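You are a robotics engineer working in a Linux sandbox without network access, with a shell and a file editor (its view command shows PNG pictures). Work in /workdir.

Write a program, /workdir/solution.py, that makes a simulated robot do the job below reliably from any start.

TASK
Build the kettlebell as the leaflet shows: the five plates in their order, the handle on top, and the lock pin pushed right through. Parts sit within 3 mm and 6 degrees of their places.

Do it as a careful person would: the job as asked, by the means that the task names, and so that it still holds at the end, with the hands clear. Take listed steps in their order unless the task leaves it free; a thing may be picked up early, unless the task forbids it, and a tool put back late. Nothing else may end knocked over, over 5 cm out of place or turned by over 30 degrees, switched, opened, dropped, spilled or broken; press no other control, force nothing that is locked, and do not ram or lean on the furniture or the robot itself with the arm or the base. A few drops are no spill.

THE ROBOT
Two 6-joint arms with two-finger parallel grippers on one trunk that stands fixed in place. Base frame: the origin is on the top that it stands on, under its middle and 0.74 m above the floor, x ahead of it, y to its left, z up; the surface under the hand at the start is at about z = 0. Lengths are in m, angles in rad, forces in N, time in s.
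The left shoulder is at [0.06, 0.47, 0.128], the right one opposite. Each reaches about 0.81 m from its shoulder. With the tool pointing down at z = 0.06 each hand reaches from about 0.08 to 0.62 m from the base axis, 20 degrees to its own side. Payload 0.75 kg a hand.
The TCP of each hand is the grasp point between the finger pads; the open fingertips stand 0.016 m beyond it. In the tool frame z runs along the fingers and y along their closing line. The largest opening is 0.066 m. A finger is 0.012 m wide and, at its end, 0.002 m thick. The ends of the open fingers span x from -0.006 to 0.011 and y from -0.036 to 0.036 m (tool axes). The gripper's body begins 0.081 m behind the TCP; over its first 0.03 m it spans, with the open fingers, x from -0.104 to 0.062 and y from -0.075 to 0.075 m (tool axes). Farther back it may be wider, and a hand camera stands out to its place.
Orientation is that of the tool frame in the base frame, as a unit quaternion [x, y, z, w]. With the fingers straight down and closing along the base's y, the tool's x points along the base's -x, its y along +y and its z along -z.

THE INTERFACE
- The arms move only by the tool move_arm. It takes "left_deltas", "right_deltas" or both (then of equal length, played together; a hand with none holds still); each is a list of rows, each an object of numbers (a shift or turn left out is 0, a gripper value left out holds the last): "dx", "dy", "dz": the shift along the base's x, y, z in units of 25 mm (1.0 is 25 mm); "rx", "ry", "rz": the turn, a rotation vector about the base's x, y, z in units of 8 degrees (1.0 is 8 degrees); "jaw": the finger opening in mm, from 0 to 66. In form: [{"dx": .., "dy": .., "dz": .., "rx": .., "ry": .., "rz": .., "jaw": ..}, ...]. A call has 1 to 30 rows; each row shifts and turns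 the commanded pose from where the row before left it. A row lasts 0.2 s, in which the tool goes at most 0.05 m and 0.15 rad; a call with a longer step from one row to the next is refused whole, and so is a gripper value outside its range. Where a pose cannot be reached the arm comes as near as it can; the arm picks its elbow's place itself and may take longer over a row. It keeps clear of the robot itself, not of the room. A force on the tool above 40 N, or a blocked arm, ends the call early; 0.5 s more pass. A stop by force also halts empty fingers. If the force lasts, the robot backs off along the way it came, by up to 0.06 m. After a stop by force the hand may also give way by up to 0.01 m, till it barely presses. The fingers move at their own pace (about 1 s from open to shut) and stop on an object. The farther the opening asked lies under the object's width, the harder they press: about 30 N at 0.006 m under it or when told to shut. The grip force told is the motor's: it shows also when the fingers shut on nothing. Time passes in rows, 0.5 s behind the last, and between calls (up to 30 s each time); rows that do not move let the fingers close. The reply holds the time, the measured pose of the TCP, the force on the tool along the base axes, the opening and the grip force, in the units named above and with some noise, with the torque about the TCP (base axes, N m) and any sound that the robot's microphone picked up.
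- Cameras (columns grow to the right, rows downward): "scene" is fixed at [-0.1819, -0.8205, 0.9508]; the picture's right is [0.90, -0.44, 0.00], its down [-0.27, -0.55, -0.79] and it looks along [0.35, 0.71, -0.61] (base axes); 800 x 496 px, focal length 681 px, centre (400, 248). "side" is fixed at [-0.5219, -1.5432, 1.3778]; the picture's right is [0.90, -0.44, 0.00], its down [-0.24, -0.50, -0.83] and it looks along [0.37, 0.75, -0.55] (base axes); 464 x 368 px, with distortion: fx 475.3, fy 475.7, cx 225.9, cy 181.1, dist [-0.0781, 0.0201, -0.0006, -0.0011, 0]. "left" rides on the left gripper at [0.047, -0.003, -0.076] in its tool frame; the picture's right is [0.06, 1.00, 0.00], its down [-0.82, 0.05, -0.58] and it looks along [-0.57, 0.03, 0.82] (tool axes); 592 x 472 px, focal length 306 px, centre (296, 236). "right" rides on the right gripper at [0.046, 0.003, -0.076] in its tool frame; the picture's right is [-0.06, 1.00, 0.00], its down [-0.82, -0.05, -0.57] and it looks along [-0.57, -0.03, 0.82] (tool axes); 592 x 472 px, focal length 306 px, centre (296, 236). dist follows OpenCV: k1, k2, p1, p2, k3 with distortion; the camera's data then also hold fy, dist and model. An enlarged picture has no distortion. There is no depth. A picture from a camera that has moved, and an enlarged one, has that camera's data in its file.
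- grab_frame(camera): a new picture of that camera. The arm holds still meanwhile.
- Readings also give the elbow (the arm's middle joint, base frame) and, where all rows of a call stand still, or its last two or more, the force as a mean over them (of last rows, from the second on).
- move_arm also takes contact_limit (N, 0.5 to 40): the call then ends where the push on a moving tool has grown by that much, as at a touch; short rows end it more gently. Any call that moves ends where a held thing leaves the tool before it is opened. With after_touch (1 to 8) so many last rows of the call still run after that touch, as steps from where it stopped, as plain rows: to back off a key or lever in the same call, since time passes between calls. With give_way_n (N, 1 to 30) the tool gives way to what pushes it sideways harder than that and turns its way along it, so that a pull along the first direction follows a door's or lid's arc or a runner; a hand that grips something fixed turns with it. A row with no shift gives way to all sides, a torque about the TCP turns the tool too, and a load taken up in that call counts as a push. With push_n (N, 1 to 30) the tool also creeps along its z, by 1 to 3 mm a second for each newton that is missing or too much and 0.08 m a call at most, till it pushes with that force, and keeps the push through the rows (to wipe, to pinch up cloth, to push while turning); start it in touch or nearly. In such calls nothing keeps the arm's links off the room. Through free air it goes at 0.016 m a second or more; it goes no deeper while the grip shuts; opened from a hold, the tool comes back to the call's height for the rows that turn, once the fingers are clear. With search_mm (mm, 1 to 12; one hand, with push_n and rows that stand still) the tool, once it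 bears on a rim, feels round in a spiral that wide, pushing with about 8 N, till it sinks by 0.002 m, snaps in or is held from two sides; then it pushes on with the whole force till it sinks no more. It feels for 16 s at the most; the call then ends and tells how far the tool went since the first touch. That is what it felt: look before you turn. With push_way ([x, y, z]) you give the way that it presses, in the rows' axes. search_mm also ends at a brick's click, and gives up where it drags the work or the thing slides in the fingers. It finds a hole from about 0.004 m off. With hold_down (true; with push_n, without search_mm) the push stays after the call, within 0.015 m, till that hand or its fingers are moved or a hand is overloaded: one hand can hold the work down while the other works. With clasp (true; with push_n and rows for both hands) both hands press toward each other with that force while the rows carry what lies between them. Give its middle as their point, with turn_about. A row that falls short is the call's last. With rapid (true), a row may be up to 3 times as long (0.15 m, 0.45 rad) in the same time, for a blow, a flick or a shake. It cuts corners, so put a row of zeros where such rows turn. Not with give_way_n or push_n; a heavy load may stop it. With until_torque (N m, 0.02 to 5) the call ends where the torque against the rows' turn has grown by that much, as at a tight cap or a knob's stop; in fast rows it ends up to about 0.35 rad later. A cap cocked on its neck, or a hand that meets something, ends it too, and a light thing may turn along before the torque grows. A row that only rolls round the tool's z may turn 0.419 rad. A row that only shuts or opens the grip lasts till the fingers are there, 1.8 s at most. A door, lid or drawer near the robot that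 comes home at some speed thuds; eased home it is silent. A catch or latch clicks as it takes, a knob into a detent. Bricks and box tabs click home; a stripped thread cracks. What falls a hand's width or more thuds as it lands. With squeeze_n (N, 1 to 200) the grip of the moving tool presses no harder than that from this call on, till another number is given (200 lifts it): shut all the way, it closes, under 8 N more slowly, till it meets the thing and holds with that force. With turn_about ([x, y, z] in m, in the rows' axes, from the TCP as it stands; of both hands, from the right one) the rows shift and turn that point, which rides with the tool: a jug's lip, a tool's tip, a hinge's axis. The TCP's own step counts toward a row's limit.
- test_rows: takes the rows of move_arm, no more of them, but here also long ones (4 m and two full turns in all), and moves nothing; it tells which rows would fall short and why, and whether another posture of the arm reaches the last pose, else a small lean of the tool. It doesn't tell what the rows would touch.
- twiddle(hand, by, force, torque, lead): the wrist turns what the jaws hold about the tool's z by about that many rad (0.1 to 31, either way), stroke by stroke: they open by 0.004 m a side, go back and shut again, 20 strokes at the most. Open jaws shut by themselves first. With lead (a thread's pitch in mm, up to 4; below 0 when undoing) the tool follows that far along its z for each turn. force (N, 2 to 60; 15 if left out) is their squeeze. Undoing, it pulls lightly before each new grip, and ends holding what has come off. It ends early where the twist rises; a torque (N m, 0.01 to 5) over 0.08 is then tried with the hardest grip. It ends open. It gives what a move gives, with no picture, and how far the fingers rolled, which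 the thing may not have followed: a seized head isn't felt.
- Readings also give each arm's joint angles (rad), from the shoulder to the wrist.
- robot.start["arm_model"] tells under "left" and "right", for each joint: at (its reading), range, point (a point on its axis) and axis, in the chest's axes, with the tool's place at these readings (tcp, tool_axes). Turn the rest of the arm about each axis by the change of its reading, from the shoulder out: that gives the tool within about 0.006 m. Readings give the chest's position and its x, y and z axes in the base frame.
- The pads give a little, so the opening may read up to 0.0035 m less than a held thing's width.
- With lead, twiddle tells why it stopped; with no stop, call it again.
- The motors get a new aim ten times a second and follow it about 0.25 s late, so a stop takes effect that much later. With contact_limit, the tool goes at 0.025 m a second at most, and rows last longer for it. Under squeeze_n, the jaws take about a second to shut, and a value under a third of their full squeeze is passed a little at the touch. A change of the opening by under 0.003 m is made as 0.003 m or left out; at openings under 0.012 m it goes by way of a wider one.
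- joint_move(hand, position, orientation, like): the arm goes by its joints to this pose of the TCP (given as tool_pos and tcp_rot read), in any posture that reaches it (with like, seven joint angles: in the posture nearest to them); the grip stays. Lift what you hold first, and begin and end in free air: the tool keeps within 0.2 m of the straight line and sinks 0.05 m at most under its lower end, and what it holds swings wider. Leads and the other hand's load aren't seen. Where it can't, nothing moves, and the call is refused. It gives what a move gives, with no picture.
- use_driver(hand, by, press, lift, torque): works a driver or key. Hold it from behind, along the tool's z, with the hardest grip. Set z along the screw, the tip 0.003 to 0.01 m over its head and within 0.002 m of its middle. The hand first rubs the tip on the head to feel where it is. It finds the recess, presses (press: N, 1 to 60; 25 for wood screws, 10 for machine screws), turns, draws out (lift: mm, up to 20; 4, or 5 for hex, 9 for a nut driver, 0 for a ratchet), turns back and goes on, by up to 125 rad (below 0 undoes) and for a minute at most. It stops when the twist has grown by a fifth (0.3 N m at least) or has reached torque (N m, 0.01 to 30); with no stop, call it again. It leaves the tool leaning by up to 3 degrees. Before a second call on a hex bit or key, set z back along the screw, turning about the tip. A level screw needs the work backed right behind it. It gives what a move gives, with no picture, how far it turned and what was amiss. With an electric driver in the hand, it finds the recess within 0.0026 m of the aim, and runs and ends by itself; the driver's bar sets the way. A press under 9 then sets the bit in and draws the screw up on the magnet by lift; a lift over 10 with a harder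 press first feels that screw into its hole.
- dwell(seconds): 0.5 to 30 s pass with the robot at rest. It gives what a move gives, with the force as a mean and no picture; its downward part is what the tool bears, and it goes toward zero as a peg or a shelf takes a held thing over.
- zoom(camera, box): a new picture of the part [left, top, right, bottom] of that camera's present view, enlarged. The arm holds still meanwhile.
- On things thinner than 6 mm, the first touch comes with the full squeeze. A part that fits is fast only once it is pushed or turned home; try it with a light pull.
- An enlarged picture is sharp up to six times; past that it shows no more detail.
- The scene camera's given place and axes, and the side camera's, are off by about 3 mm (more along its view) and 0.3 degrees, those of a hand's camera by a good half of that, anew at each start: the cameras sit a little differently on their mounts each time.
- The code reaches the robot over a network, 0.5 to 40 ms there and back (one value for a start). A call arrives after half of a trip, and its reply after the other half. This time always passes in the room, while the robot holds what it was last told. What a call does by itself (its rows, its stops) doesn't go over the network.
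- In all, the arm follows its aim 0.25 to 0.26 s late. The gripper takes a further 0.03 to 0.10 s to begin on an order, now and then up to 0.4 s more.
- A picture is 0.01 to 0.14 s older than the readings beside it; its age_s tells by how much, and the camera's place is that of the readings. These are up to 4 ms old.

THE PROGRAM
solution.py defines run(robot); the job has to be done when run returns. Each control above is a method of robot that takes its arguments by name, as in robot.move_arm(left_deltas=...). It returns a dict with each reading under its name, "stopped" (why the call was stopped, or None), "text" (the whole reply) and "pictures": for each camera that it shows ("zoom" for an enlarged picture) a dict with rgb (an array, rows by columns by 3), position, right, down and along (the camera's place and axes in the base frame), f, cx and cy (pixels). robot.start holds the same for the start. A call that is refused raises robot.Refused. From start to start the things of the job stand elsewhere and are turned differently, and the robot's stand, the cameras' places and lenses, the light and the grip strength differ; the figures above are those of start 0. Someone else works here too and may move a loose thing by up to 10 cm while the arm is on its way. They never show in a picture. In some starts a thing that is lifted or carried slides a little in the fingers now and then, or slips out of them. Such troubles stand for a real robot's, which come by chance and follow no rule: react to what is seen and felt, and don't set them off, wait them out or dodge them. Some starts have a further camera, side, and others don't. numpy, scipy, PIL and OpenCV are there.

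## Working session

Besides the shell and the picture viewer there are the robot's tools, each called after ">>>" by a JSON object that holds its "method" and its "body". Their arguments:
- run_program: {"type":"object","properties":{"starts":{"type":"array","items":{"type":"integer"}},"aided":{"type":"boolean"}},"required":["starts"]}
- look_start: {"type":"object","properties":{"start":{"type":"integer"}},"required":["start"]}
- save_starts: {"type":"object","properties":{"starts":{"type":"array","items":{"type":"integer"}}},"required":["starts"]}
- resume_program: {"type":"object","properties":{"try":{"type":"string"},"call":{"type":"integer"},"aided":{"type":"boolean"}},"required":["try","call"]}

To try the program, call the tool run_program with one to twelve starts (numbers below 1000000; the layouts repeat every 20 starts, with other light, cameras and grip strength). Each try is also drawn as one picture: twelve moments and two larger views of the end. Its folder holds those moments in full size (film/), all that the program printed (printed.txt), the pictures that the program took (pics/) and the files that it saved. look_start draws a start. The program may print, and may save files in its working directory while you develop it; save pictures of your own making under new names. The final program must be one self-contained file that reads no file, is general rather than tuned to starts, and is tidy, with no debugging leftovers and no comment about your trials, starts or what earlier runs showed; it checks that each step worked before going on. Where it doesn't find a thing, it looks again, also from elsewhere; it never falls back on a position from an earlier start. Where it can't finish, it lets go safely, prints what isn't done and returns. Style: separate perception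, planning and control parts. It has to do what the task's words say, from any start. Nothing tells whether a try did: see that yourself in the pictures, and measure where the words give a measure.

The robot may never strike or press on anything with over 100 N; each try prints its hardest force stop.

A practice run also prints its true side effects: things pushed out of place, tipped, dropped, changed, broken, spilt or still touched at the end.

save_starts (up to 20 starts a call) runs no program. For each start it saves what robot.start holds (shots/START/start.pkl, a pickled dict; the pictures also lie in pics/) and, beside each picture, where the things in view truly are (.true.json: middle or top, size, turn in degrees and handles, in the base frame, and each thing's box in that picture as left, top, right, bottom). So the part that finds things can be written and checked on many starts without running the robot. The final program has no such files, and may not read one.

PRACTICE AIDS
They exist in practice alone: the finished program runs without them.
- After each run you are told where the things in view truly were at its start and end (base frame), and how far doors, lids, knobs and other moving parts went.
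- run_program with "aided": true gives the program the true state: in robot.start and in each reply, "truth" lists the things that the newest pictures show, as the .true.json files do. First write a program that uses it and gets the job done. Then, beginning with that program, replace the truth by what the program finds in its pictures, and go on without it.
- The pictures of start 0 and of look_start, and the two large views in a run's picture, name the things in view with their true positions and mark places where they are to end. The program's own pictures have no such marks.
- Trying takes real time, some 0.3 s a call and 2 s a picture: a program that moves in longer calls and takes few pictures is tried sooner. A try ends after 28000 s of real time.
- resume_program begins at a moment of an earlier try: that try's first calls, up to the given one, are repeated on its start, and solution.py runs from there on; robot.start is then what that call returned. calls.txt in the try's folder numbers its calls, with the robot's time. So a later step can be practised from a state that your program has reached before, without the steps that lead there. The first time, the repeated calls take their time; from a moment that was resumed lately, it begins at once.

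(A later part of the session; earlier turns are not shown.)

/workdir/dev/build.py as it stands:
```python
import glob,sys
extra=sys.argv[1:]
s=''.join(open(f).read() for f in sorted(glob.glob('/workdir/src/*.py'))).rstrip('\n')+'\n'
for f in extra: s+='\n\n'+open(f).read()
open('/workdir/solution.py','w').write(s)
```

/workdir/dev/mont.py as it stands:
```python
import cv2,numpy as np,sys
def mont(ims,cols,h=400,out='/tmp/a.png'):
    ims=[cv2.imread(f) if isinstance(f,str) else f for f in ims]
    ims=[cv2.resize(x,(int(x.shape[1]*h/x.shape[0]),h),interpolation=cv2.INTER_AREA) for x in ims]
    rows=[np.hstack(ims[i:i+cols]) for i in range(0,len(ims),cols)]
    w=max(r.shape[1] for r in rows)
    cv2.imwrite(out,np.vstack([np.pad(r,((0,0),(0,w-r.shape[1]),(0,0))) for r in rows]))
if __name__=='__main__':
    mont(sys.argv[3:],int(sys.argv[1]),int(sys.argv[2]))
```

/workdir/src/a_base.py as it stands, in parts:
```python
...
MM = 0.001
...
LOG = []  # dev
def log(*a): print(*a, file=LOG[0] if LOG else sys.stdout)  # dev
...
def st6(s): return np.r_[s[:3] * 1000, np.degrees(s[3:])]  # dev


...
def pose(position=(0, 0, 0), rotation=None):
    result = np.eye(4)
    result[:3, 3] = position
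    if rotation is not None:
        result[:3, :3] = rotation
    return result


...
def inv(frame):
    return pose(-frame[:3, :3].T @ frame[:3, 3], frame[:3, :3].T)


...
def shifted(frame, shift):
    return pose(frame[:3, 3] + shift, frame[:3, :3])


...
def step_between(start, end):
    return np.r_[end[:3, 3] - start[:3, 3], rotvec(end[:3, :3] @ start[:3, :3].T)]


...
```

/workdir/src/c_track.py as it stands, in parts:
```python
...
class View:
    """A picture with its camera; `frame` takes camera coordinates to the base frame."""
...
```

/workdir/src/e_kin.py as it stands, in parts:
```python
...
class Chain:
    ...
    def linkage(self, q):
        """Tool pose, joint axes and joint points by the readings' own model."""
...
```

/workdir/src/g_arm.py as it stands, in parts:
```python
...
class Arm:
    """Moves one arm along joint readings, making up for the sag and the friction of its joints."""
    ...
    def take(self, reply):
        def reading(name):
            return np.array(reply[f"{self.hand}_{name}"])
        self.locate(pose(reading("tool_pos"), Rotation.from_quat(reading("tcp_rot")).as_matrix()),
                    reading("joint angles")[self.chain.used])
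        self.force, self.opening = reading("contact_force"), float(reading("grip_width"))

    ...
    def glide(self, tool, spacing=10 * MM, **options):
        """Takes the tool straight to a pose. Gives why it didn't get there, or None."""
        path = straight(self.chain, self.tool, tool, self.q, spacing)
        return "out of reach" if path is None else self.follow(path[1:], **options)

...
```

```bash
cd /workdir && wc -l runs/014_start0/out.txt; head -150 runs/014_start0/out.txt | cut -c1-220
```

```text
398 runs/014_start0/out.txt
    misfits [1.1 2.1 8.9 1.1 1.4 1.7 3.6 1.1 1.9 1.2 1.7 1.7 2. ]
    misfits [1.1 2.  8.9 1.2 1.4 1.7 3.8 1.1 1.9 1.2 1.8 1.6 2.1]
bearings [337.7 135.6   0.    0.    0.   90.9] [10.5 -4.  -4.3] [('leaflet', array([596. , 160.4,   3.9,   1.4]), np.float64(39.0)), ('pin', array([ 319.1, -202. ,   11. ,  -11. ]), np.float64(19.0)), ('handle', array([4
STEP 0 teal
  plan left 0.43 source [ 158.2    2.8    0.8    1.    -1.1 -154.9] grasp [ -1.7   0.   19.9   0.  170.    0. ] depth 0.094
    hover (array([-0.8, -0.5, -1.2,  0.9,  1.1, -0.1]), np.float64(1.0), 125)
    down 45 [-0.7  0.1 -1.1 -0.1  0.1 -0.3] [-2.9  7.7  0. ]
    down 28 [ 1.9 -0.9  1.6 -0.4 -0.2  0.2] [ 1.3 -1.7  3.6]
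    hover (array([ 0.2,  0.2,  0.5,  0.1, -0.1,  0. ]), np.float64(1.0), 154)
    down 14 [-0.3 -0.3 -0.3  0.1  0.1  0.3] [ 1.1 -2.7  3.1]
    down 5 [ 0.1  0.6  0.2 -0.1 -0.2  0.1] [ 0.5 -2.2  3.1]
    down 0 [-0.4  0.6 -1.7  0.6  0.1 -0.4] [-1.   7.8  1.7]
    hover (array([ 0.2,  0.2,  0.4, -0.2, -0.2, -0. ]), np.float64(0.99), 187)
    grip 0.0557 [-0.5 -0.2  5.7 -0.6  0.3  0.5] [ 0.3 -0.1  6.7]
      sight teal anchor 0.00 0 [0. 0. 0. 0. 0. 0.] part 1.00 148 [ 0.   0.5 -0.3  0.3  0.3  0.2] sd [1.  1.  1.  0.5 0.4 0.3]
    gauge [-0.6 -0.9 -0.6  0.2  0.2  0.2]
      sight teal anchor 0.00 0 [0. 0. 0. 0. 0. 0.] part 1.00 147 [-0.4  2.1  0.9 -0.1 -0.4  0. ] sd [1.  1.  1.  0.3 0.5 0.3]
      sight teal anchor 0.97 264 [-0.1 -0.3 -0.   0.1  0.   0. ] part 1.00 154 [ 0.4  1.  -0.2 -0.  -0.   0. ] sd [0.2 1.  0.4 0.2 0.2 0.2]
    gauge [ 0.3  0.6 -0.1 -0.1 -0.3  0. ]
    in 120 26 [-1.4  1.2  4.2 -0.8 -0.3  0.1] [-3.2  3.6 -7.2] 0.0557
    in 116 22 [ 1.  -0.2  5.5 -0.6 -0.3 -0. ] [-5.1  6.  -6.8] 0.0557
    in 112 18 [ 1.8 -1.8  4.6 -0.6 -0.5  0.1] [ 1.7 -0.7 -0.5] 0.0557
    in 108 14 [-0.4 -0.1 -0.7  0.1 -0.1 -0.2] [-0.1  0.5 -2.3] 0.0557
    in 104 10 [-1.3 -0.6  0.4  0.   0.4 -0.1] [ 0.8 -0.6 -2.5] 0.0557
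    in 100 6 [ 0.2 -0.2 -0.5  0.   0.2  0.3] [ 0.3 -1.   0. ] 0.0557
      sight teal anchor 0.00 0 [0. 0. 0. 0. 0. 0.] part 1.00 147 [-0.5  0.2  0.2 -0.1  0.1 -0.1] sd [1.  1.  1.  0.3 0.5 0.3]
      sight teal anchor 0.97 251 [-0.2 -0.2 -0.3  0.2  0.1  0. ] part 1.00 165 [ 0.3  0.3  0.3 -0.1 -0.3  0.1] sd [0.2 0.9 0.5 0.2 0.2 0.2]
    gauge [-0.1 -0.3  0.4 -0.1 -0.1  0.1]
    in 96 2 [-0.8  1.5 -2.1  0.4  0.3  0.1] [-2.   0.9 -8.6] 0.0557
    in 92 -2 [ 1.3 -0.2  2.3 -0.3 -0.2 -0.1] [ 4.1 -2.6 -1.6] 0.0557
    in 88 -6 [ 1.9 -0.1  3.  -0.3 -0.3 -0.1] [ 0.2 -0.7 -0.8] 0.0557
    in 84 -10 [ 0.6 -1.6  5.5 -0.4 -0.4 -0.2] [ 0.3  0.6 11.1] 0.0557
      sight teal anchor 0.00 0 [0. 0. 0. 0. 0. 0.] part 1.00 147 [-0.3  0.8 -0.3  0.8  0.1 -0. ] sd [1.  1.  1.  0.3 0.5 0.3]
      sight teal anchor 0.96 248 [-0.2 -0.1 -0.3  0.2  0.1  0. ] part 1.00 162 [ 0.2  0.2  0.1 -0.2 -0.1  0.1] sd [0.2 0.9 0.5 0.2 0.2 0.2]
    gauge [-0.2 -0.  -0.2  0.6  0.2  0. ]
      sight teal anchor 0.00 0 [0. 0. 0. 0. 0. 0.] part 1.00 147 [-0.5  0.8 -0.1  0.2  0.1 -0.1] sd [1.  1.  1.  0.3 0.5 0.3]
      sight teal anchor 0.96 249 [-0.1 -0.3 -0.2  0.2  0.1  0.1] part 1.00 170 [ 0.4  0.3 -0.  -0.2 -0.1  0.1] sd [0.2 0.9 0.5 0.2 0.2 0.2]
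    gauge [ 0.2  0.1 -0.   0.  -0.  -0. ]
    in 95 1 [-0.9 -0.   7.4 -0.6 -0.3 -0. ] [ 5.7 -7.1 -4.9] 0.0557
    in 91 -3 [ 0.7  0.8  6.1 -0.6 -0.9 -0. ] [ 1.5 -1.5 -1.3] 0.0557
    in 87 -7 [-0.4 -1.   7.7 -1.2 -0.8 -0.2] [ 1.  -1.5 -0.6] 0.0557
    in 83 -11 [-0.2 -0.   7.9 -1.  -0.9 -0.2] [-0.3  1.2 -2.2] 0.0557
    in 79 -15 [ 0.2 -0.4  8.1 -0.8 -1.1  0. ] [ 0.1 -0.8 -0.8] 0.0557
    in 69 -25 [ 0.6 -1.3  9.4 -0.9 -0.8 -0.2] [ 0.7 -1.8 -0.1] 0.0557
    in 59 -35 [ 0.6 -1.1  9.  -0.9 -0.6 -0. ] [ 0.7  0.3 -0.8] 0.0557
    in 49 -45 [ 0.5 -1.1  9.2 -1.  -0.9 -0.3] [ 0.2  0.5 -0.3] 0.0557
    in 39 -55 [ 0.4 -1.1  8.4 -0.9 -0.8 -0.1] [ 1.  -1.  -0.8] 0.0557
    in 29 -65 [ 0.4 -1.   8.4 -1.1 -0.8  0. ] [ 0.5 -0.7 -0.8] 0.0557
    in 19 -75 [ 0.6 -1.   8.6 -1.  -0.8 -0.3] [-0.8  1.2  0.2] 0.0557
    in 9 -85 [ 0.6 -1.1  8.  -0.6 -0.8  0. ] [ 0.4  1.2 -1.5] 0.0557
    in 5 -89 [ 0.3 -0.7  6.7 -0.7 -0.7  0.1] [-1.3  2.5 -0.6] 0.0557
    in 1 -93 [ 0.5 -0.7  8.2 -0.8 -0.4  0.2] [-4.2  2.8 -0.7] 0.0557
    in -3 -97 [ 0.6 -1.   8.4 -1.  -0.8 -0.2] [-0.8  0.3  0.2] 0.0557
    in -7 -101 [ 0.4 -0.8  7.7 -0.5 -0.6 -0.3] [-5.5  5.6 -2. ] 0.0557
    in -11 -105 [ 0.7 -1.4 11.1 -1.  -0.6  0.1] [-5.7  7.1  9. ] 0.0557
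      sight teal anchor 0.99 168 [-0.3  0.4 -0.   0.2  0.1  0.1] part 1.00 101 [-0.3  1.   0.2  1.3  0.3 -0.3] sd [0.2 0.5 0.8 0.5 1.3 0.2]
      sight teal anchor 0.93 290 [-0.2 -0.6  0.1 -0.   0.1  0.1] part 1.00 197 [ 0.  -0.1 -0.5 -0.3  0.4  0.1] sd [0.2 0.8 0.6 0.2 0.3 0.2]
  SEATED teal [ 0.5 -0.4  0.2  0.1  0.1 -0.1]
STEP 1 yellow
  plan left 0.39 source [216.1 354.3   0.4  -0.9  -0.1  -0.7] grasp [  0.   0.  19.   0. 180.   0.] depth 0.081
    hover (array([ 0.7,  0.2,  0. ,  1. , -0.1,  0. ]), np.float64(1.0), 123)
    down 45 [ 0.8  0.3  0.3  0.1 -0.1 -0.1] [ 1.4 -1.3  4.3]
    down 28 [-0.6 -1.  -0.6 -0.1  0.6 -0.1] [ 0.9 -0.3  4.5]
    hover (array([-0.2,  0.1,  0.2, -0.1,  0.1,  0. ]), np.float64(1.0), 159)
    down 14 [-0.3 -0.7  0.3 -0.2 -0.1 -0. ] [-0.2 -1.1  3.6]
    down 5 [ 0.5  0.2 -0.  -0.2  0.  -0. ] [ 0.7 -1.2  4.1]
    down 0 [ 0.   1.   0.2  0.3 -0.2  0.1] [ 1.3 -0.8  3.8]
    hover (array([ 0.1, -0. ,  0.3, -0. ,  0.1,  0. ]), np.float64(1.0), 194)
    grip 0.0557 [-0.2  0.9 -0.3  0.2 -0.4  0.1] [-1.1  0.3 10.8]
      sight yellow anchor 0.00 0 [0. 0. 0. 0. 0. 0.] part 1.00 158 [ 0.3  1.7  0.1  0.2 -0.2  0.1] sd [1.1 1.  1.  0.5 0.4 0.3]
    gauge [ 0.3  1.4 -0.3  0.1 -0.1  0.1]
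      sight yellow anchor 0.00 0 [0. 0. 0. 0. 0. 0.] part 0.99 154 [ 0.1 -0.6 -6.4  1.5  0.5 -0.6] sd [1.  1.1 1.  0.4 0.6 0.3]
      sight yellow anchor 0.98 355 [-0.4 -0.6 -0.2 -0.   0.1  0.1] part 0.99 169 [ 0.3  0.1  0.3  0.  -0.4  0.1] sd [0.2 0.9 0.4 0.2 0.2 0.2]
    gauge [ 0.3  0.2 -6.1  1.4  0.1  0.1]
    in 93 12 [-0.8 -2.4 -5.6  0.8  1.  -0.5] [ 6.1 -8.2 -2.7] 0.0557
    in 89 8 [ 0.7  0.3 -0.7  0.  -0.2 -0. ] [ 6.3 -8.7 -3.5] 0.0557
    in 85 4 [-1.   0.1 -1.2 -0.2  0.2  0.3] [ 4.7 -4.5 -2.4] 0.0557
      sight yellow anchor 0.00 0 [0. 0. 0. 0. 0. 0.] part 0.97 152 [-0.5  1.  -0.2 -0.   0.1 -0.1] sd [1.  1.1 1.  0.4 0.6 0.3]
      sight yellow anchor 0.98 361 [-0.5 -0.7 -0.1 -0.   0.1  0.1] part 1.00 177 [ 0.2  0.2 -0.  -0.  -0.3  0. ] sd [0.2 0.9 0.4 0.2 0.2 0.1]
    gauge [-0.1  0.1 -0.3 -0.  -0.1 -0.1]
    in 81 0 [ 0.2  0.4  3.  -0.3 -0.2 -0.1] [-4.8  5.4 -6.2] 0.0557
    in 77 -4 [ 1.2 -0.   3.3 -0.3 -0.6 -0.3] [ 1.2 -1.7 -1.6] 0.0557
    in 73 -8 [ 1.1 -1.   4.2 -0.3 -0.6 -0.1] [ 0.8 -0.3 -1. ] 0.0557
    in 69 -12 [ 0.4 -1.5  4.2 -0.4 -0.5 -0.1] [ 0.2 -1.6 -1.2] 0.0557
    in 65 -16 [ 0.6 -1.3  3.6 -0.5 -0.4 -0.1] [ 0.1 -1.3 -1.6] 0.0557
    in 55 -26 [ 0.4 -1.5  3.2 -0.5 -0.4  0. ] [ 0.7 -2.4 -1.7] 0.0557
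    in 45 -36 [ 0.5 -1.6  3.8 -0.5 -0.4  0. ] [ 0.4 -1.7 -0.9] 0.0557
    in 35 -46 [ 0.4 -1.2  3.2 -0.5 -0.4  0. ] [-0.2 -0.2 -2.3] 0.0557
    in 25 -56 [ 0.3 -1.5  3.7 -0.5 -0.3  0.1] [-0.8 -0.5 -0.6] 0.0557
    in 15 -66 [ 0.5 -0.9  3.2 -0.1 -0.2  0. ] [-1.  -1.6 -1.1] 0.0557
    in 5 -76 [ 0.5 -1.4  3.3 -0.3 -0.3 -0. ] [-0.6 -1.  -1. ] 0.0557
    in 1 -80 [ 0.1 -1.4  2.7 -0.3 -0.1  0. ] [ 0.2 -0.6 -1.9] 0.0557
    in -3 -84 [ 0.  -1.5  3.4 -0.3 -0.  -0. ] [-0.6 -1.6  0.5] 0.0557
    in -7 -88 [ 0.1 -1.5  7.1 -0.3 -0.  -0. ] [-2.   0.5 14.7] 0.0557
      sight yellow anchor 0.99 141 [-0.3  0.4  0.1  0.1  0.1  0.1] part 1.00 114 [ 0.1  1.2  0.8  1.1 -0.2 -0. ] sd [1.  1.1 1.  0.5 1.7 0.3]
      sight yellow anchor 0.96 322 [-0.3 -0.7 -0.1 -0.   0.1  0. ] part 1.00 228 [ 0.2 -1.2 -0.  -0.7  0.5  0. ] sd [0.2 0.8 0.5 0.2 0.3 0.1]
  SEATED yellow [ 0.4 -1.   0.6  0.1  0.1 -0. ]
STEP 2 red
  inspect red [478.8 397.    0.5  -1.   -0.1  15.9] [(array([478.3, 390.6,   1. ,  -0.7,  -0.7,  15.9]), np.float64(5.0))]
  plan left 0.36 source [478.3 390.6   1.   -0.7  -0.7  15.9] grasp [  0.   0.  19.   0. 180.   0.] depth 0.068
    hover (array([-0.4,  0.6, -0.7,  0.5,  0.9, -0.2]), np.float64(1.0), 126)
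    down 45 [-0.4  1.3 -1.1  0.4  0.4  0. ] [-1.4  0.4  2. ]
    down 28 [ 0.4  0.1  1.5  0.3 -0.1 -0.1] [1.4 0.9 3.4]
    hover (array([-0.5, -0.3,  0. ,  0.1, -0. ,  0. ]), np.float64(1.0), 161)
    down 14 [-0.9 -2.  -1.  -0.5  0.1 -0.1] [ 0.8 -0.7  2.5]
    down 5 [ 0.5 -0.8  0.5 -0.2 -0.3  0.2] [ 1.5 -0.8  3. ]
    down 0 [ 0.2  1.3 -0.1  0.3  0.   0. ] [ 1.7 -0.4  3.3]
    hover (array([-0.4,  0.3, -0. , -0. ,  0. , -0. ]), np.float64(1.0), 201)
    grip 0.0558 [-0.1  0.5 -2.1  0.2  0.3 -0.1] [ 0.5 -1.2  5.5]
      sight red anchor 0.00 0 [0. 0. 0. 0. 0. 0.] part 1.00 168 [-0.3  1.1  0.3 -0.  -0.3 -0.1] sd [1.1 1.  1.  0.5 0.4 0.3]
    gauge [-0.3  1.   0.1 -0.1 -0.3 -0.1]
      sight red anchor 0.00 0 [0. 0. 0. 0. 0. 0.] part 1.00 167 [ 0.1 -0.5  0.6 -0.2 -0.1 -0.1] sd [1.  1.1 1.  0.3 0.5 0.3]
      sight red anchor 0.99 401 [-0.6 -0.8  0.  -0.1  0.1  0.1] part 1.00 169 [ 0.1 -0.1  0.2  0.1 -0.1  0.1] sd [0.2 0.9 0.4 0.2 0.2 0.2]
    gauge [ 0.1 -0.3  0.1  0.1 -0.   0. ]
    in 95 27 [-1.9 -0.5  3.7 -0.3 -0.1 -0. ] [-6.   6.7 -8.9] 0.0558
    in 91 23 [ 0.2 -1.   2.5 -0.3 -0.6 -0.1] [ 0.9 -1.  -3.1] 0.0558
    in 87 19 [-0.1 -0.1 -0.6  0.1  0.2 -0.3] [ 0.9 -1.5 -1.8] 0.0558
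    in 83 15 [ 0.  -0.3  0.4  0.1  0.2 -0.3] [ 0.2 -1.1 -2.7] 0.0558
    in 79 11 [ 0.2  0.5 -3.   0.1 -0.   0.2] [ 2.6 -2.  -2. ] 0.0558
    in 75 7 [ 0.2  0.6  0.6  0.2 -0.1  0. ] [ 0.1  0.6 -3.3] 0.0557
      sight red anchor 0.00 0 [0. 0. 0. 0. 0. 0.] part 0.99 162 [-0.6  1.1 -6.9  1.1 -0.3  0.1] sd [1.  1.1 1.  0.4 0.5 0.3]
      sight red anchor 0.98 369 [ 0.1 -0.7 -0.1 -0.1  0.1  0. ] part 0.99 206 [ 0.4  0.4  0.1 -0.  -0.   0.1] sd [0.2 0.8 0.4 0.2 0.3 0.1]
    gauge [ 0.4  0.4 -6.9  1.1 -0.4  0.2]
    in 71 3 [ 0.5  0.6 -3.9  0.5  0.4  0.1] [-0.3 -0.6 -9.7] 0.0557
    in 67 -1 [ 0.9 -0.8  0.5 -0.2 -0.1  0.5] [ 7.3 -8.6 -5.3] 0.0557
    in 63 -5 [ 1.3 -1.1  2.1 -0.5 -0.4  0.1] [ 4.2 -6.2 -2.8] 0.0557
    in 59 -9 [ 0.6 -0.4  2.4 -0.3 -0.4 -0.3] [-0.2  0.6 -5.6] 0.0557
    in 55 -13 [ 0.4 -1.   5.5 -0.6 -0.4  0.1] [ 0.9 -1.7 -3.1] 0.0557
    in 51 -17 [ 0.8 -1.1  6.5 -0.9 -0.5  0.1] [ 0.6 -2.6 -1.7] 0.0557
    in 41 -27 [ 0.5 -1.5  9.2 -1.  -0.7  0.2] [-0.4  0.4 -3.3] 0.0557
    in 31 -37 [ 0.6 -1.4 10.  -1.  -0.8  0.2] [ 0.2  0.7 -1. ] 0.0557
    in 21 -47 [ 0.5 -1.4  9.8 -1.1 -0.9  0. ] [-1.1 -0.4 -1.3] 0.0557
    in 11 -57 [ 0.7 -1.1  8.6 -1.1 -0.6  0. ] [-0.7 -0.8 -2.8] 0.0557
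    in 7 -61 [ 0.4 -0.9  7.  -0.7 -0.5  0.1] [-2.7  3.  -4.3] 0.0557
    in 3 -65 [ 0.4 -1.2  7.6 -0.6 -0.7  0. ] [-2.   3.4 -5. ] 0.0557
    in -1 -69 [ 0.4 -1.3  8.3 -0.9 -0.3  0. ] [-1.9  2.9 -3.5] 0.0557
    in -5 -73 [ 0.4 -1.2 10.1 -0.9 -0.5  0.1] [-0.4  2.2 -0.4] 0.0557
    in -9 -77 [ 0.5 -1.1 10.1 -0.9 -0.7  0. ] [-2.3  1.5  0.9] 0.0558
    in -13 -81 [ 0.7 -1.6 13.2 -0.9 -0.8  0.1] [-5.   5.5  9. ] 0.0557
      sight red anchor 0.98 86 [-0.3  0.2  0.4 -0.1 -0.   0.1] part 1.00 135 [-0.7  0.8 -0.4  1.6  0.6 -0. ] sd [1.  1.1 1.  0.5 0.9 0.3]
      sight red anchor 0.98 327 [-0.1 -0.9  0.2  0.   0.   0. ] part 0.97 240 [ 0.3  0.4 -0.3 -0.8  0.4 -0.1] sd [0.2 0.8 0.5 0.2 0.3 0.1]
  SEATED red [ 0.3 -0.3  0.3 -0.1  0.2 -0. ]
STEP 3 yellow
  plan left 0.45 source [ 321.8  -65.5    0.3   -0.2    0.6 -117.1] grasp [ -1.7   0.   19.9   0.  170.    0. ] depth 0.055
    hover (array([-1.2, -0.5, -0.5, -0.3, -0.3, -0. ]), np.float64(1.0), 123)
    down 45 [ 1.4 -1.4  0.9 -0.3 -0.1  0.1] [ 2.2 -3.9  3. ]
    down 28 [-0.6  0.   1.5  0.  -0.2 -0.1] [ 2.5 -3.5  2.6]
    hover (array([0.1, 0.5, 0.2, 0.1, 0.1, 0. ]), np.float64(1.0), 157)
    down 14 [-1.1  0.7 -2.3  0.4  0.3 -0.1] [-1.6  2.9  2.7]
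    down 5 [-0.7 -0.6 -1.2  0.2 -0.   0.1] [ 1.5 -2.4  2.7]
```

```bash
cd /workdir && tail -n +151 runs/014_start0/out.txt | grep -v "^    in \|^    down" | cut -c1-250
```

```text
    hover (array([ 0.4,  0.6,  0.3,  0. ,  0.1, -0. ]), np.float64(1.0), 198)
    grip 0.0557 [-0.4 -0.4 -0.5 -0.  -0.  -0.2] [ 0.7 -1.8 -0.3]
      sight yellow anchor 0.00 0 [0. 0. 0. 0. 0. 0.] part 1.00 160 [-0.2  0.1  0.4 -0.3 -0.1 -0.1] sd [1.  1.1 1.  0.4 0.5 0.3]
    gauge [-0.3 -1.2 -0.1 -0.3 -0.1 -0.1]
    STOP left 528.0 stopped in row 7 (left hand): the arm was blocked; the commanded pose is now the measured one [ 1.9 -1.6 -4.2] 0.0557
SETBACK: the left arm was stopped on its way.
      sight yellow anchor 0.00 0 [0. 0. 0. 0. 0. 0.] part 1.00 160 [ 0.5  1.2  0.1  0.1 -0.  -0. ] sd [1.  1.1 1.  0.4 0.5 0.3]
    gauge [-0.  -0.   0.   0.1  0.  -0. ]
      sight yellow anchor 0.00 0 [0. 0. 0. 0. 0. 0.] part 1.00 160 [-0.4  0.1  0.3  0.  -0.   0.1] sd [1.1 1.  1.  0.5 0.4 0.3]
      sight yellow anchor 0.00 0 [0. 0. 0. 0. 0. 0.] part 1.00 59 [-0.1  0.3  0.5 -0.2 -0.4 -0.3] sd [1.6 3.7 3.3 0.9 0.8 0.8]
    gauge [-0.2  0.2  0.3 -0.  -0.2  0.1]
STEP 3 yellow
  inspect yellow [322.6  -5.5   0.5  -1.9  -0.9  -0.1] [(array([323.3,  -6.2,   2.1,  -1.6,  -1.5,   0.3]), np.float64(4.0))]
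  plan left 0.37 source [ 323.3   -6.2    2.1    2.3   -2.6 -179.6] grasp [  0.   0.  19.   0. 180.   0.] depth 0.055
    hover (array([-0.9,  0.6, -2.2,  1.8,  1.5, -0.4]), np.float64(1.0), 125)
    hover (array([-0. ,  0.1,  0.3, -0.1, -0. ,  0.1]), np.float64(1.0), 159)
    hover (array([-0.1,  0.4, -0.1,  0. , -0. , -0. ]), np.float64(1.0), 198)
    grip 0.0557 [ 1.4 -0.4  5.4 -0.4 -0.5  0.3] [ 1.7 -1.   4.4]
      sight yellow anchor 1.00 58 [-0.7  1.4 -0.3  0.1  0.   0.1] part 1.00 158 [ 0.2 -0.1  0.4  0.2 -0.  -0. ] sd [1.  1.  1.  0.5 0.4 0.3]
    gauge [-0.8 -1.   0.1  0.1 -0.1  0. ]
    STOP left 614.4 stopped in row 16 (left hand): the held thing left the tool; the commanded pose is now the measured one [-2.   3.3 -1.5] 0.0
SETBACK: the yellow part slipped out of the left hand.
STEP 3 yellow
  sweep [('yellow', array([333.7,  -2.8,   0.5,   1.8]))]
  inspect yellow [333.7  -2.8   0.5  -0.5   0.3   1.8] [(array([334.8,  -5.2,   0.7,   0.1,  -0.6,   3.2]), np.float64(4.0))]
  plan left 0.38 source [ 334.8   -5.2    0.7    1.     0.1 -176.8] grasp [  0.   0.  19.   0. 180.   0.] depth 0.055
    hover (array([-0.9,  0.7, -0.9,  2.4,  1.4, -0.4]), np.float64(1.0), 131)
    STOP left 681.7 stopped in row 14 (left hand): the force on the tool changed by as much as was asked; the commanded pose now lies on the row's line, as far along as the tool got [-1.6  3.2 -0.5] 0.0656
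SETBACK: the left hand met something on its way to the yellow part.
STEP 3 yellow
  inspect yellow [334.8  -5.2   0.7   0.1  -0.6   3.2] [(array([333.7,  -6. ,   1.5,   0.5,  -1.3,   4.6]), np.float64(4.0))]
  plan left 0.38 source [ 333.7   -6.     1.5    1.9    0.8 -175.3] grasp [  0.   0.  19.   0. 180.   0.] depth 0.055
    hover (array([-1.5,  0.4, -2. , -0. ,  1.4, -0.4]), np.float64(1.0), 106)
    hover (array([ 0.3,  0.2,  0.3, -0.2, -0.1, -0. ]), np.float64(1.0), 147)
    STOP left 746.6 stopped in row 2 (left hand): the force on the tool changed by as much as was asked; the commanded pose now lies on the row's line, as far along as the tool got [-4.6  8.4 -1.4] 0.0659
SETBACK: the left hand met something on its way to the yellow part.
STEP 3 yellow
  inspect yellow [333.7  -6.    1.5   0.5  -1.3   4.6] [(array([333.5,  -5.3,   0.9,   0.4,  -0.8,   4.5]), np.float64(4.0))]
  plan left 0.4 source [ 333.5   -5.3    0.9    1.2    0.6 -175.5] grasp [  0.   0.  19.   0. 180.   0.] depth 0.055
    hover (array([-1.4,  0.1, -1.3, -0. ,  0.7, -0.3]), np.float64(1.0), 101)
    hover (array([ 0.1,  0.3,  0.3, -0. ,  0.1, -0. ]), np.float64(1.0), 146)
    STOP left 810.0 stopped in row 3 (left hand): the force on the tool changed by as much as was asked; the commanded pose now lies on the row's line, as far along as the tool got [ 3.1 -4.9  3. ] 0.0658
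    hover (array([ 0.3, -0.6,  0.3,  0.1, -0.1, -0.2]), np.float64(1.0), 162)
    grip 0.0 [-5.3  7.2 10.1  0.1  0.2  3.1] [-4.8  6.6  5.6]
SETBACK: the left hand didn't get hold of the yellow part.
STEP 3 yellow
  inspect yellow [333.5  -5.3   0.9   0.4  -0.8   4.5] [(array([330.9,  17.7,   0.3,   0.3,  -0.2,   4. ]), np.float64(4.0))]
  plan right 1.3 source [330.9  17.7   0.3   0.3  -0.2   4. ] grasp [ -7.7   0.   18.3   0.  130.    0. ] depth 0.055
    hover (array([-1.3,  0.3, -0.9, -0.1,  0.2, -0.1]), np.float64(1.0), 140)
    hover (array([-0.5, -0.2, -0.1, -0. ,  0. ,  0. ]), np.float64(1.0), 212)
    hover (array([-0. ,  0. , -0.1, -0. , -0.1, -0.1]), np.float64(0.96), 239)
    grip 0.0557 [ 0.7  1.   1.   0.1 -0.1  0.2] [-1.5 -6.7  2.3]
      sight yellow anchor 0.90 37 [-2.   0.1 -0.8 -0.2 -0.1  0.1] part 0.99 192 [ 0.3  1.7  0.1 -0.1 -0.3 -0. ] sd [1.  1.  1.  0.3 0.3 0.3]
    gauge [-0.4  1.3  0.3 -0.1 -0.2  0.1]
      sight yellow anchor 0.00 0 [0. 0. 0. 0. 0. 0.] part 1.00 196 [0.4 1.2 0.3 0.1 0.  0.2] sd [1.  1.  1.  0.3 0.3 0.3]
      sight yellow anchor 0.65 191 [-0.1 -1.3  0.5 -1.8 -0.1  0.7] part 0.99 103 [ 0.1  1.2  0.7 -0.3 -0.1 -0.1] sd [1.2 3.5 2.  0.7 0.5 0.3]
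    gauge [-0.   0.2  0.1 -0.3  0.1  0.1]
      sight yellow anchor 0.00 0 [0. 0. 0. 0. 0. 0.] part 1.00 197 [ 0.   0.4 -0.2  0.3  0.   0.1] sd [1.  1.  1.  0.3 0.3 0.3]
      sight yellow anchor 0.57 157 [ 0.2 -0.9 -0.3 -0.6 -1.   0.3] part 1.00 99 [ 0.4  1.3  0.5 -0.4  0.4 -0.1] sd [1.  2.  1.5 0.5 0.5 0.4]
    gauge [ 0.1  0.2 -0.1 -0.   0.1  0.1]
      sight yellow anchor 0.00 0 [0. 0. 0. 0. 0. 0.] part 1.00 197 [-0.3  0.6 -0.2  0.2 -0.2 -0.1] sd [1.  1.  1.  0.3 0.3 0.3]
      sight yellow anchor 0.57 154 [-0.  -1.2 -0.5 -1.  -0.3  0.3] part 1.00 88 [ 0.6  0.7  0.5 -0.4  0.  -0.1] sd [1.  1.4 1.2 0.4 0.5 0.4]
    gauge [ 0.1 -0.2  0.1 -0.  -0.1 -0.1]
      sight yellow anchor 0.00 0 [0. 0. 0. 0. 0. 0.] part 1.00 197 [-0.1  0.2 -0.2  0.4 -0.  -0. ] sd [1.  1.  1.  0.3 0.3 0.3]
      sight yellow anchor 0.57 154 [-0.1 -1.2 -0.5 -0.7 -1.   0.2] part 1.00 93 [ 0.1  1.3  0.6 -0.4  0.4 -0.2] sd [1.  1.4 1.2 0.4 0.4 0.4]
    gauge [-0.2  0.2 -0.   0.   0.1 -0. ]
      sight yellow anchor 0.00 0 [0. 0. 0. 0. 0. 0.] part 1.00 200 [-0.   0.3 -0.2 -0.2 -0.   0.1] sd [1.  1.  1.  0.3 0.3 0.3]
      sight yellow anchor 0.61 167 [-0.2 -1.4 -0.3 -1.6 -0.1  0.4] part 1.00 91 [ 0.2  0.8  0.6 -0.4  0.  -0.1] sd [1.  1.4 1.2 0.4 0.5 0.4]
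    gauge [ 0.  -0.3  0.  -0.5 -0.1  0. ]
      sight yellow anchor 0.00 0 [0. 0. 0. 0. 0. 0.] part 0.99 199 [ 0.4  0.6 -0.2  0.3 -0.1  0.1] sd [1.  1.  1.  0.3 0.3 0.3]
      sight yellow anchor 0.56 157 [-0.1 -1.3 -0.3 -0.5 -0.9  0.4] part 0.99 100 [-0.2  1.3  0.8 -0.3  0.4 -0.1] sd [1.  1.5 1.2 0.4 0.5 0.4]
    gauge [-0.2  0.1  0.   0.   0.1  0. ]
      sight yellow anchor 0.00 0 [0. 0. 0. 0. 0. 0.] part 0.98 216 [-0.1 -0.6 -0.5 -3.5 -0.1  0.1] sd [1.  1.  1.  0.3 0.3 0.3]
      sight yellow anchor 0.58 155 [-0.2 -1.1 -0.4 -0.5 -1.   0.3] part 1.00 89 [ 0.2  1.3  0.9 -0.3  0.3 -0.1] sd [1.  1.4 1.2 0.4 0.5 0.4]
    gauge [ 0.2 -1.   0.2 -3.8 -0.   0.3]
      sight yellow anchor 0.00 0 [0. 0. 0. 0. 0. 0.] part 1.00 109 [-0.2 -1.9  0.8 -9.3  1.   0.3] sd [1.1 1.  1.1 0.5 0.3 0.6]
      sight yellow anchor 0.60 159 [ 0.1 -0.9 -0.2 -0.5 -1.1  0.3] part 0.99 86 [ 0.2  1.   1.1 -0.5  0.6  0.1] sd [1.  1.6 1.3 0.5 0.5 0.4]
    gauge [-0.2 -2.4  0.9 -9.8  1.2  0.6]
      sight yellow anchor 0.69 124 [-0.4 -0.5 -0.8  0.3  0.1 -0.1] part 1.00 122 [-0.2  1.6  0.2  3.  -0.4  1.4] sd [1.  1.1 1.  0.3 0.4 0.4]
      sight yellow anchor 0.66 234 [-0.1 -0.8  0.6 -1.4 -0.   0.3] part 0.98 124 [ 0.5  0.5  0.1 -0.6  0.1 -0.1] sd [1.  1.1 1.1 0.4 0.6 0.3]
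  SEATED yellow [-0.  -0.7 -0.1 -0.   0.1 -1.7]
STEP 4 teal
  plan left 0.36 source [196.5 149.4   0.4  -0.7   0.1 -43.5] grasp [  0.   0.  19.   0. 180.   0.] depth 0.041999999999999996
    hover (array([ 1.7, -4.4, -0.3,  0.9, -0.1,  0.1]), np.float64(1.0), 137)
    hover (array([-0.3,  0.3,  0.4, -0.2, -0.1,  0. ]), np.float64(1.0), 164)
    STOP left 981.3 stopped in row 5 (left hand): the force on the tool changed by as much as was asked; the commanded pose now lies on the row's line, as far along as the tool got [-0.1 -1.4 -0.4] 0.0654
    STOP left 983.1 stopped in row 5 (left hand): the force on the tool changed by as much as was asked; the commanded pose now lies on the row's line, as far along as the tool got [-0.3  1.7 -0.5] 0.0654
    hover (array([ 3.6, -8.4,  0.7,  1.4,  1.1,  1.9]), np.float64(0.87), 129)
SETBACK: the teal part isn't where it was.
STEP 4 teal
  inspect teal [196.5 149.4   0.4   0.2   0.9 136.5] [(array([201.8, 134.8,   0.2,   0.3,   0.5, 138.4]), np.float64(5.0))]
  plan left 0.38 source [201.8 134.8   0.2  -0.4   0.2 -41.6] grasp [  0.   0.  19.   0. 180.   0.] depth 0.041999999999999996
    hover (array([-0.9,  2.7, -0.4,  0.3, -0.3, -0.1]), np.float64(1.0), 132)
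    hover (array([ 0. , -0.4,  0.4,  0.1,  0. ,  0. ]), np.float64(1.0), 163)
    STOP left 1012.3 stopped in row 4 (left hand): the force on the tool changed by as much as was asked; the commanded pose now lies on the row's line, as far along as the tool got [-1.   1.8 -0.7] 0.0654
    STOP left 1014.3 stopped in row 5 (left hand): the force on the tool changed by as much as was asked; the commanded pose now lies on the row's line, as far along as the tool got [ 0.7 -0.5 -0.5] 0.0654
    hover (array([ 1.2, -4.1, -0.2, -0.3, -0.6,  0.7]), np.float64(0.94), 136)
SETBACK: the teal part isn't where it was.
STEP 4 teal
  inspect teal [201.8 134.8   0.2   0.3   0.5 138.4] [(array([203.1, 130.9,   0.3,   0.4,   0.2, 139.1]), np.float64(5.0))]
  plan left 0.38 source [203.1 130.9   0.3  -0.2   0.3 -40.9] grasp [  0.   0.  19.   0. 180.   0.] depth 0.041999999999999996
    hover (array([-0.9,  1.8, -0.4,  0.2, -0.5, -0.1]), np.float64(1.0), 128)
    hover (array([ 0.1, -0.1,  0.4,  0.1,  0.3, -0. ]), np.float64(1.0), 157)
    STOP left 1045.5 stopped in row 5 (left hand): the force on the tool changed by as much as was asked; the commanded pose now lies on the row's line, as far along as the tool got [ 0.8 -0.2 -0.4] 0.0654
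    STOP left 1047.3 stopped in row 5 (left hand): the force on the tool changed by as much as was asked; the commanded pose now lies on the row's line, as far along as the tool got [-1.5  0.9  0.3] 0.0654
    hover (array([ 2.9, -6.6,  0.7,  0.9,  1. ,  2.6]), np.float64(0.9), 137)
SETBACK: the teal part isn't where it was.
STEP 4 teal
  inspect teal [203.1 130.9   0.3   0.4   0.2 139.1] [(array([205.5, 124.5,   0. ,   0.1,   0. , 141.6]), np.float64(5.0))]
  plan left 0.36 source [205.5 124.5   0.   -0.    0.1 -38.4] grasp [  0.   0.  19.   0. 180.   0.] depth 0.041999999999999996
    hover (array([-0.5,  2.1, -0. ,  0.1, -0.1, -0.1]), np.float64(1.0), 129)
    hover (array([-0.4,  0.2, -0.2,  0.1,  0. ,  0. ]), np.float64(1.0), 164)
    STOP left 1076.4 stopped in row 4 (left hand): the force on the tool changed by as much as was asked; the commanded pose now lies on the row's line, as far along as the tool got [ 0.8 -1.2  2.4] 0.0658
    STOP left 1078.1 stopped in row 5 (left hand): the force on the tool changed by as much as was asked; the commanded pose now lies on the row's line, as far along as the tool got [0.9 0.2 0.9] 0.0654
    hover (array([ 2. , -4.9,  0.5,  0.2,  0.5,  2. ]), np.float64(0.93), 156)
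SETBACK: the teal part isn't where it was.
STEP 4 teal
  inspect teal [205.5 124.5   0.    0.1   0.  141.6] [(array([207. , 119.9,   0.1,  -0.2,  -0.2, 143.6]), np.float64(5.0))]
  plan left 0.38 source [207.  119.9   0.1   0.2  -0.1 -36.4] grasp [  0.   0.  19.   0. 180.   0.] depth 0.041999999999999996
    hover (array([-0.8,  2.2, -0.3, -0. ,  0.1, -0.1]), np.float64(1.0), 136)
    hover (array([-0.1,  0.2,  0.4,  0.2, -0. , -0. ]), np.float64(1.0), 161)
    STOP left 1110.4 stopped in row 5 (left hand): the force on the tool changed by as much as was asked; the commanded pose now lies on the row's line, as far along as the tool got [-1.7  2.  -0.5] 0.0654
    hover (array([ 0.2, -1.3,  0.1, -0. ,  0.2, -0.4]), np.float64(0.91), 150)
    grip 0.0 [-4.4  6.2 10.3  1.4  0.6 -0. ] [-1.9  2.5  7.5]
SETBACK: the left hand didn't get hold of the teal part.
STEP 4 teal
  inspect teal [207.  119.9   0.1  -0.2  -0.2 143.6] [(array([225.4, 115.9,   0.3,   0.1,  -0.5, 139.5]), np.float64(5.0))]
  plan left 0.38 source [225.4 115.9   0.3   0.4   0.1 -40.5] grasp [  0.   0.  19.   0. 180.   0.] depth 0.041999999999999996
    hover (array([-0.8,  1.9, -0.4, -0.2, -0.1,  0.1]), np.float64(1.0), 129)
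    hover (array([-0. , -0.1,  0.3,  0.1,  0.1,  0. ]), np.float64(1.0), 176)
    STOP left 1148.6 stopped in row 4 (left hand): the force on the tool changed by as much as was asked; the commanded pose now lies on the row's line, as far along as the tool got [ 0.5 -0.9 -1.4] 0.0659
    hover (array([ 1.1, -2.7,  0.1,  0. ,  0.1,  0.5]), np.float64(0.96), 173)
    grip 0.0 [-2.   1.9  9.9  0.1  0.4 -0.1] [ 1.1 -2.1  9.3]
SETBACK: the left hand didn't get hold of the teal part.
STEP 4 teal
  inspect teal [225.4 115.9   0.3   0.1  -0.5 139.5] [(array([232.4, 108.4,   0.4,   0.2,  -0.6, 143.5]), np.float64(5.0))]
  plan left 0.38 source [232.4 108.4   0.4   0.5   0.1 -36.5] grasp [  0.   0.  19.   0. 180.   0.] depth 0.041999999999999996
    hover (array([-0.7,  2.1, -0.6, -0.6,  0.2, -0.1]), np.float64(1.0), 107)
    hover (array([-0.1,  0.3,  0.3,  0.2, -0.1, -0. ]), np.float64(1.0), 170)
    hover (array([ 0.1,  0.2,  0.3,  0.1, -0. , -0. ]), np.float64(1.0), 192)
    grip 0.0557 [-1.9  3.7  6.5  1.   0.1  0. ] [-1.5  4.3  1.3]
    STOP left 1192.0 stopped in row 5 (left hand): the held thing left the tool; the commanded pose is now the measured one [ 0.8 -2.   0.2] 0.0
SETBACK: the teal part slipped out of the left hand.
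STEP 4 teal
  sweep [('teal', array([233. , 120.1,   0.6, 141.3]))]
  inspect teal [233.  120.1   0.6  -0.3   0.8 141.3] [(array([233.1, 112.3,   0.4,  -0.2,   0.6, 143.1]), np.float64(5.0))]
  plan left 0.36 source [233.1 112.3   0.4  -0.4  -0.2 -36.9] grasp [  0.   0.  19.   0. 180.   0.] depth 0.041999999999999996
    hover (array([-1.1,  2.4, -0.6,  0.5,  0. , -0.3]), np.float64(1.0), 117)
    hover (array([-0. ,  0.1,  0.4,  0.1,  0. ,  0. ]), np.float64(1.0), 173)
    STOP left 1224.1 stopped in row 3 (left hand): the force on the tool changed by as much as was asked; the commanded pose now lies on the row's line, as far along as the tool got [ 0.2  0.3 -0.5] 0.0654
    STOP left 1225.5 stopped in row 3 (left hand): the force on the tool changed by as much as was asked; the commanded pose now lies on the row's line, as far along as the tool got [0.5 0.3 2. ] 0.0656
    hover (array([ 1.2, -3.9,  0.3,  0.2, -0.1,  1. ]), np.float64(1.0), 180)
SETBACK: the teal part isn't where it was.
```

View /workdir/runs/014_start0/film.png

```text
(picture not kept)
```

```bash
cd /workdir && cat > dev/x5.py <<'EOF'
def run(robot):
    LOG.append(open('out.txt','w',buffering=1)); np.set_printoptions(precision=2)
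    arm=Arm(robot,'left'); hand='left'
    def T(r): return pose(r[hand+'_tool_pos'],Rotation.from_quat(r[hand+'_tcp_rot']).as_matrix())
    base=arm.tool
    log(robot.start['pictures']['left']['position'],robot.start['pictures']['left']['right'],robot.start['left_tool_pos'],robot.start['left_tcp_rot'])
    for d in [(0,0,-20),(0,0,-24),(0,0,-28),(0,0,-32),(0,0,0),(0,30,0),(0,-30,0),(30,0,0),(-30,0,0),(0,0,-50),(0,0,-54)]:
        arm.glide(shifted(base,np.array(d)*MM),5*MM); t0=arm.chain.linkage(arm.q)[0]; f0=arm.force
        v=View(robot.grab_frame(camera=hand)['pictures'][hand]); t1=v.frame@inv(arm.mount)
        r=robot.dwell(seconds=0.5); t2=T(r)
        r=robot.dwell(seconds=2); t3=T(r)
        v=View(robot.grab_frame(camera=hand)['pictures'][hand]); t4=v.frame@inv(arm.mount)
        log(d,'err',st6(step_between(shifted(base,np.array(d)*MM),t0))[:3],'pic',st6(step_between(t0,t1)),'dwell',st6(step_between(t0,t2))[:3],st6(step_between(t0,t3))[:3],'pic',st6(step_between(t3,t4))[:3],f0,np.array(r['left_contact_force']))
        arm.take(r)
EOF
python3 dev/build.py dev/x5.py
```

```text
(no output)
```

>>> {"method": "run_program", "body": {"starts": [0]}}

```text
start 0: the program ran to its end; ended at 60 s after 55 calls; force stops 0; side effects: none; picture: runs/015_start0/film.png
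truly, at the start (base frame, m): teal weight plate middle [0.207, 0.142, 0.007], turned -44.0 degrees; yellow weight plate middle [0.327, -0.07, 0.007], turned -118.0 degrees; red weight plate middle [0.49, 0.383, 0.007], turned -165.0 degrees; yellow weight plate middle [0.229, 0.35, 0.007], turned 178.0 degrees; teal weight plate middle [0.165, 0.0, 0.007], turned 24.0 degrees; kettlebell handle middle [0.477, -0.054, 0.06], turned -100.0 degrees; lock pin middle [0.332, -0.2, 0.021], turned -90.0 degrees; kettlebell base middle [0.346, 0.13, 0.058], turned -90.0 degrees; leaflet middle [0.694, 0.149, 0.133], turned -89.0 degrees
truly, at the end (base frame, m): teal weight plate middle [0.207, 0.142, 0.007], turned -44.0 degrees; yellow weight plate middle [0.327, -0.07, 0.007], turned -118.0 degrees; red weight plate middle [0.49, 0.383, 0.007], turned -165.0 degrees; yellow weight plate middle [0.229, 0.35, 0.007], turned 178.0 degrees; teal weight plate middle [0.165, 0.0, 0.007], turned 24.0 degrees; kettlebell handle middle [0.477, -0.054, 0.06], turned -100.0 degrees; lock pin middle [0.332, -0.2, 0.021], turned -90.0 degrees; kettlebell base middle [0.346, 0.13, 0.058], turned -90.0 degrees; leaflet middle [0.694, 0.149, 0.133], turned -89.0 degrees
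```

```bash
cd /workdir && cat runs/015_start0/out.txt
```

```text
[0.27 0.27 0.38] [-0.06  1.    0.01] [0.3182, 0.2721, 0.3032] [0.001, 1.0, 0.003, -0.004]
(0, 0, -20) err [ 0.4 -0.6 -1.6] pic [-0.12  0.05  0.02  0.06  0.01  0.03] dwell [-0.1  0.1 -0.2] [-0.3  0.4 -0.3] pic [-0.12  0.05  0.12] [ 4.8 -5.5  4.9] [ 4.9 -3.7  3. ]
(0, 0, -24) err [ 0.2 -0.2 -0.3] pic [-0.08 -0.   -0.22  0.08  0.06  0.04] dwell [-0.2  0.2 -0.2] [-0.4  0.4 -0.4] pic [-0.11  0.02 -0.13] [ 5.2 -5.1  5.4] [ 4.6 -3.4  3.2]
(0, 0, -28) err [ 0.4 -0.3 -0.1] pic [-0.48  0.35  0.15  0.09 -0.08  0.08] dwell [-0.4 -0.2 -0.1] [-0.8 -0.3 -0.2] pic [-0.28  0.26  0.01] [ 6.  -3.9  3.9] [ 4.3 -3.2  2.6]
(0, 0, -32) err [-1.3 -0.   1.3] pic [-0.01 -0.16  0.16  0.13 -0.07  0.08] dwell [-0.1  0.1 -0.3] [ 0.   0.4 -0.8] pic [-0.17 -0.2   0.43] [ 4.  -2.9  3.7] [ 4.2 -3.2  3. ]
(0, 0, 0) err [ 0.4  0.1 -3.1] pic [-0.06 -0.19  0.2  -0.06  0.01 -0.02] dwell [ 0.1 -0.1  0.3] [ 0.3 -0.4  0.4] pic [-0.    0.06  0.33] [-5.8  2.9 -6. ] [-3.8  3.1 -3.8]
(0, 30, 0) err [ 2.2 -0.7  0.5] pic [-0.3   0.32  0.2   0.08  0.02 -0.01] dwell [-0.1  0.7  0.1] [-0.5  1.1 -0. ] pic [-0.09  0.17  0.16] [ 6.3 -4.9  4. ] [ 4.8 -3.1  1.5]
(0, -30, 0) err [-2.6  2.3  0.1] pic [-0.09  0.06  0.26  0.1  -0.02 -0.02] dwell [ 0.2 -0.2  0. ] [ 0.4 -0.5  0.3] pic [-0.14  0.11  0.3 ] [-5.2  3.9 -5.2] [-3.7  3.7 -3.8]
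(30, 0, 0) err [-0.9 -0.1  0.8] pic [ 0.07 -0.23 -0.01  0.07  0.03 -0.  ] dwell [ 0.8 -0.5 -0.4] [ 1.2 -0.6  0. ] pic [-0.16  0.14  0.13] [-5.6  3.1 -5.2] [-4.5  3.6 -3.1]
(-30, 0, 0) err [ 1.7 -0.1 -0.6] pic [-0.11  0.35  0.28  0.07  0.05 -0.01] dwell [-0.2  0.1 -0.1] [-0.5  0.2 -0.3] pic [-0.12  0.34  0.18] [ 5.6 -3.7  4.6] [ 5.3 -3.1  4.7]
(0, 0, -50) err [-0.5  1.1  2. ] pic [-0.28  0.13  0.15  0.04  0.05 -0.  ] dwell [-0.   0.1 -0.5] [-0.1  0.1 -1.3] pic [0.03 0.19 0.24] [-0.2 -0.9  2. ] [-0.3 -0.3  1.9]
(0, 0, -54) err [ 0.1 -0.4 -0.9] pic [-0.04 -0.13  0.24  0.12  0.07 -0.  ] dwell [ 0.3 -0.6 -1.1] [ 0.2 -0.6 -1.6] pic [-0.29  0.17  0.46] [1.  0.8 2.5] [-0.3  0.4  1.3]
```

```bash
cd /workdir && ls runs/014_start0/pics | grep zoom.png | tr '\n' ' '; python3 dev/mont.py 3 420 $(ls runs/014_start0/pics/*zoom.png | awk 'NR==1||NR==8||NR==11||NR==14||NR==19||NR==22')
```

```text
096_zoom.png 105_zoom.png 113_zoom.png 117_zoom.png 141_zoom.png 162_zoom.png 169_zoom.png 190_zoom.png 212_zoom.png 221_zoom.png 244_zoom.png 272_zoom.png 398_zoom.png 405_zoom.png 411_zoom.png 414_zoom.png 421_zoom.png 424_zoom.png 432_zoom.png 443_zoom.png 457_zoom.png 
```

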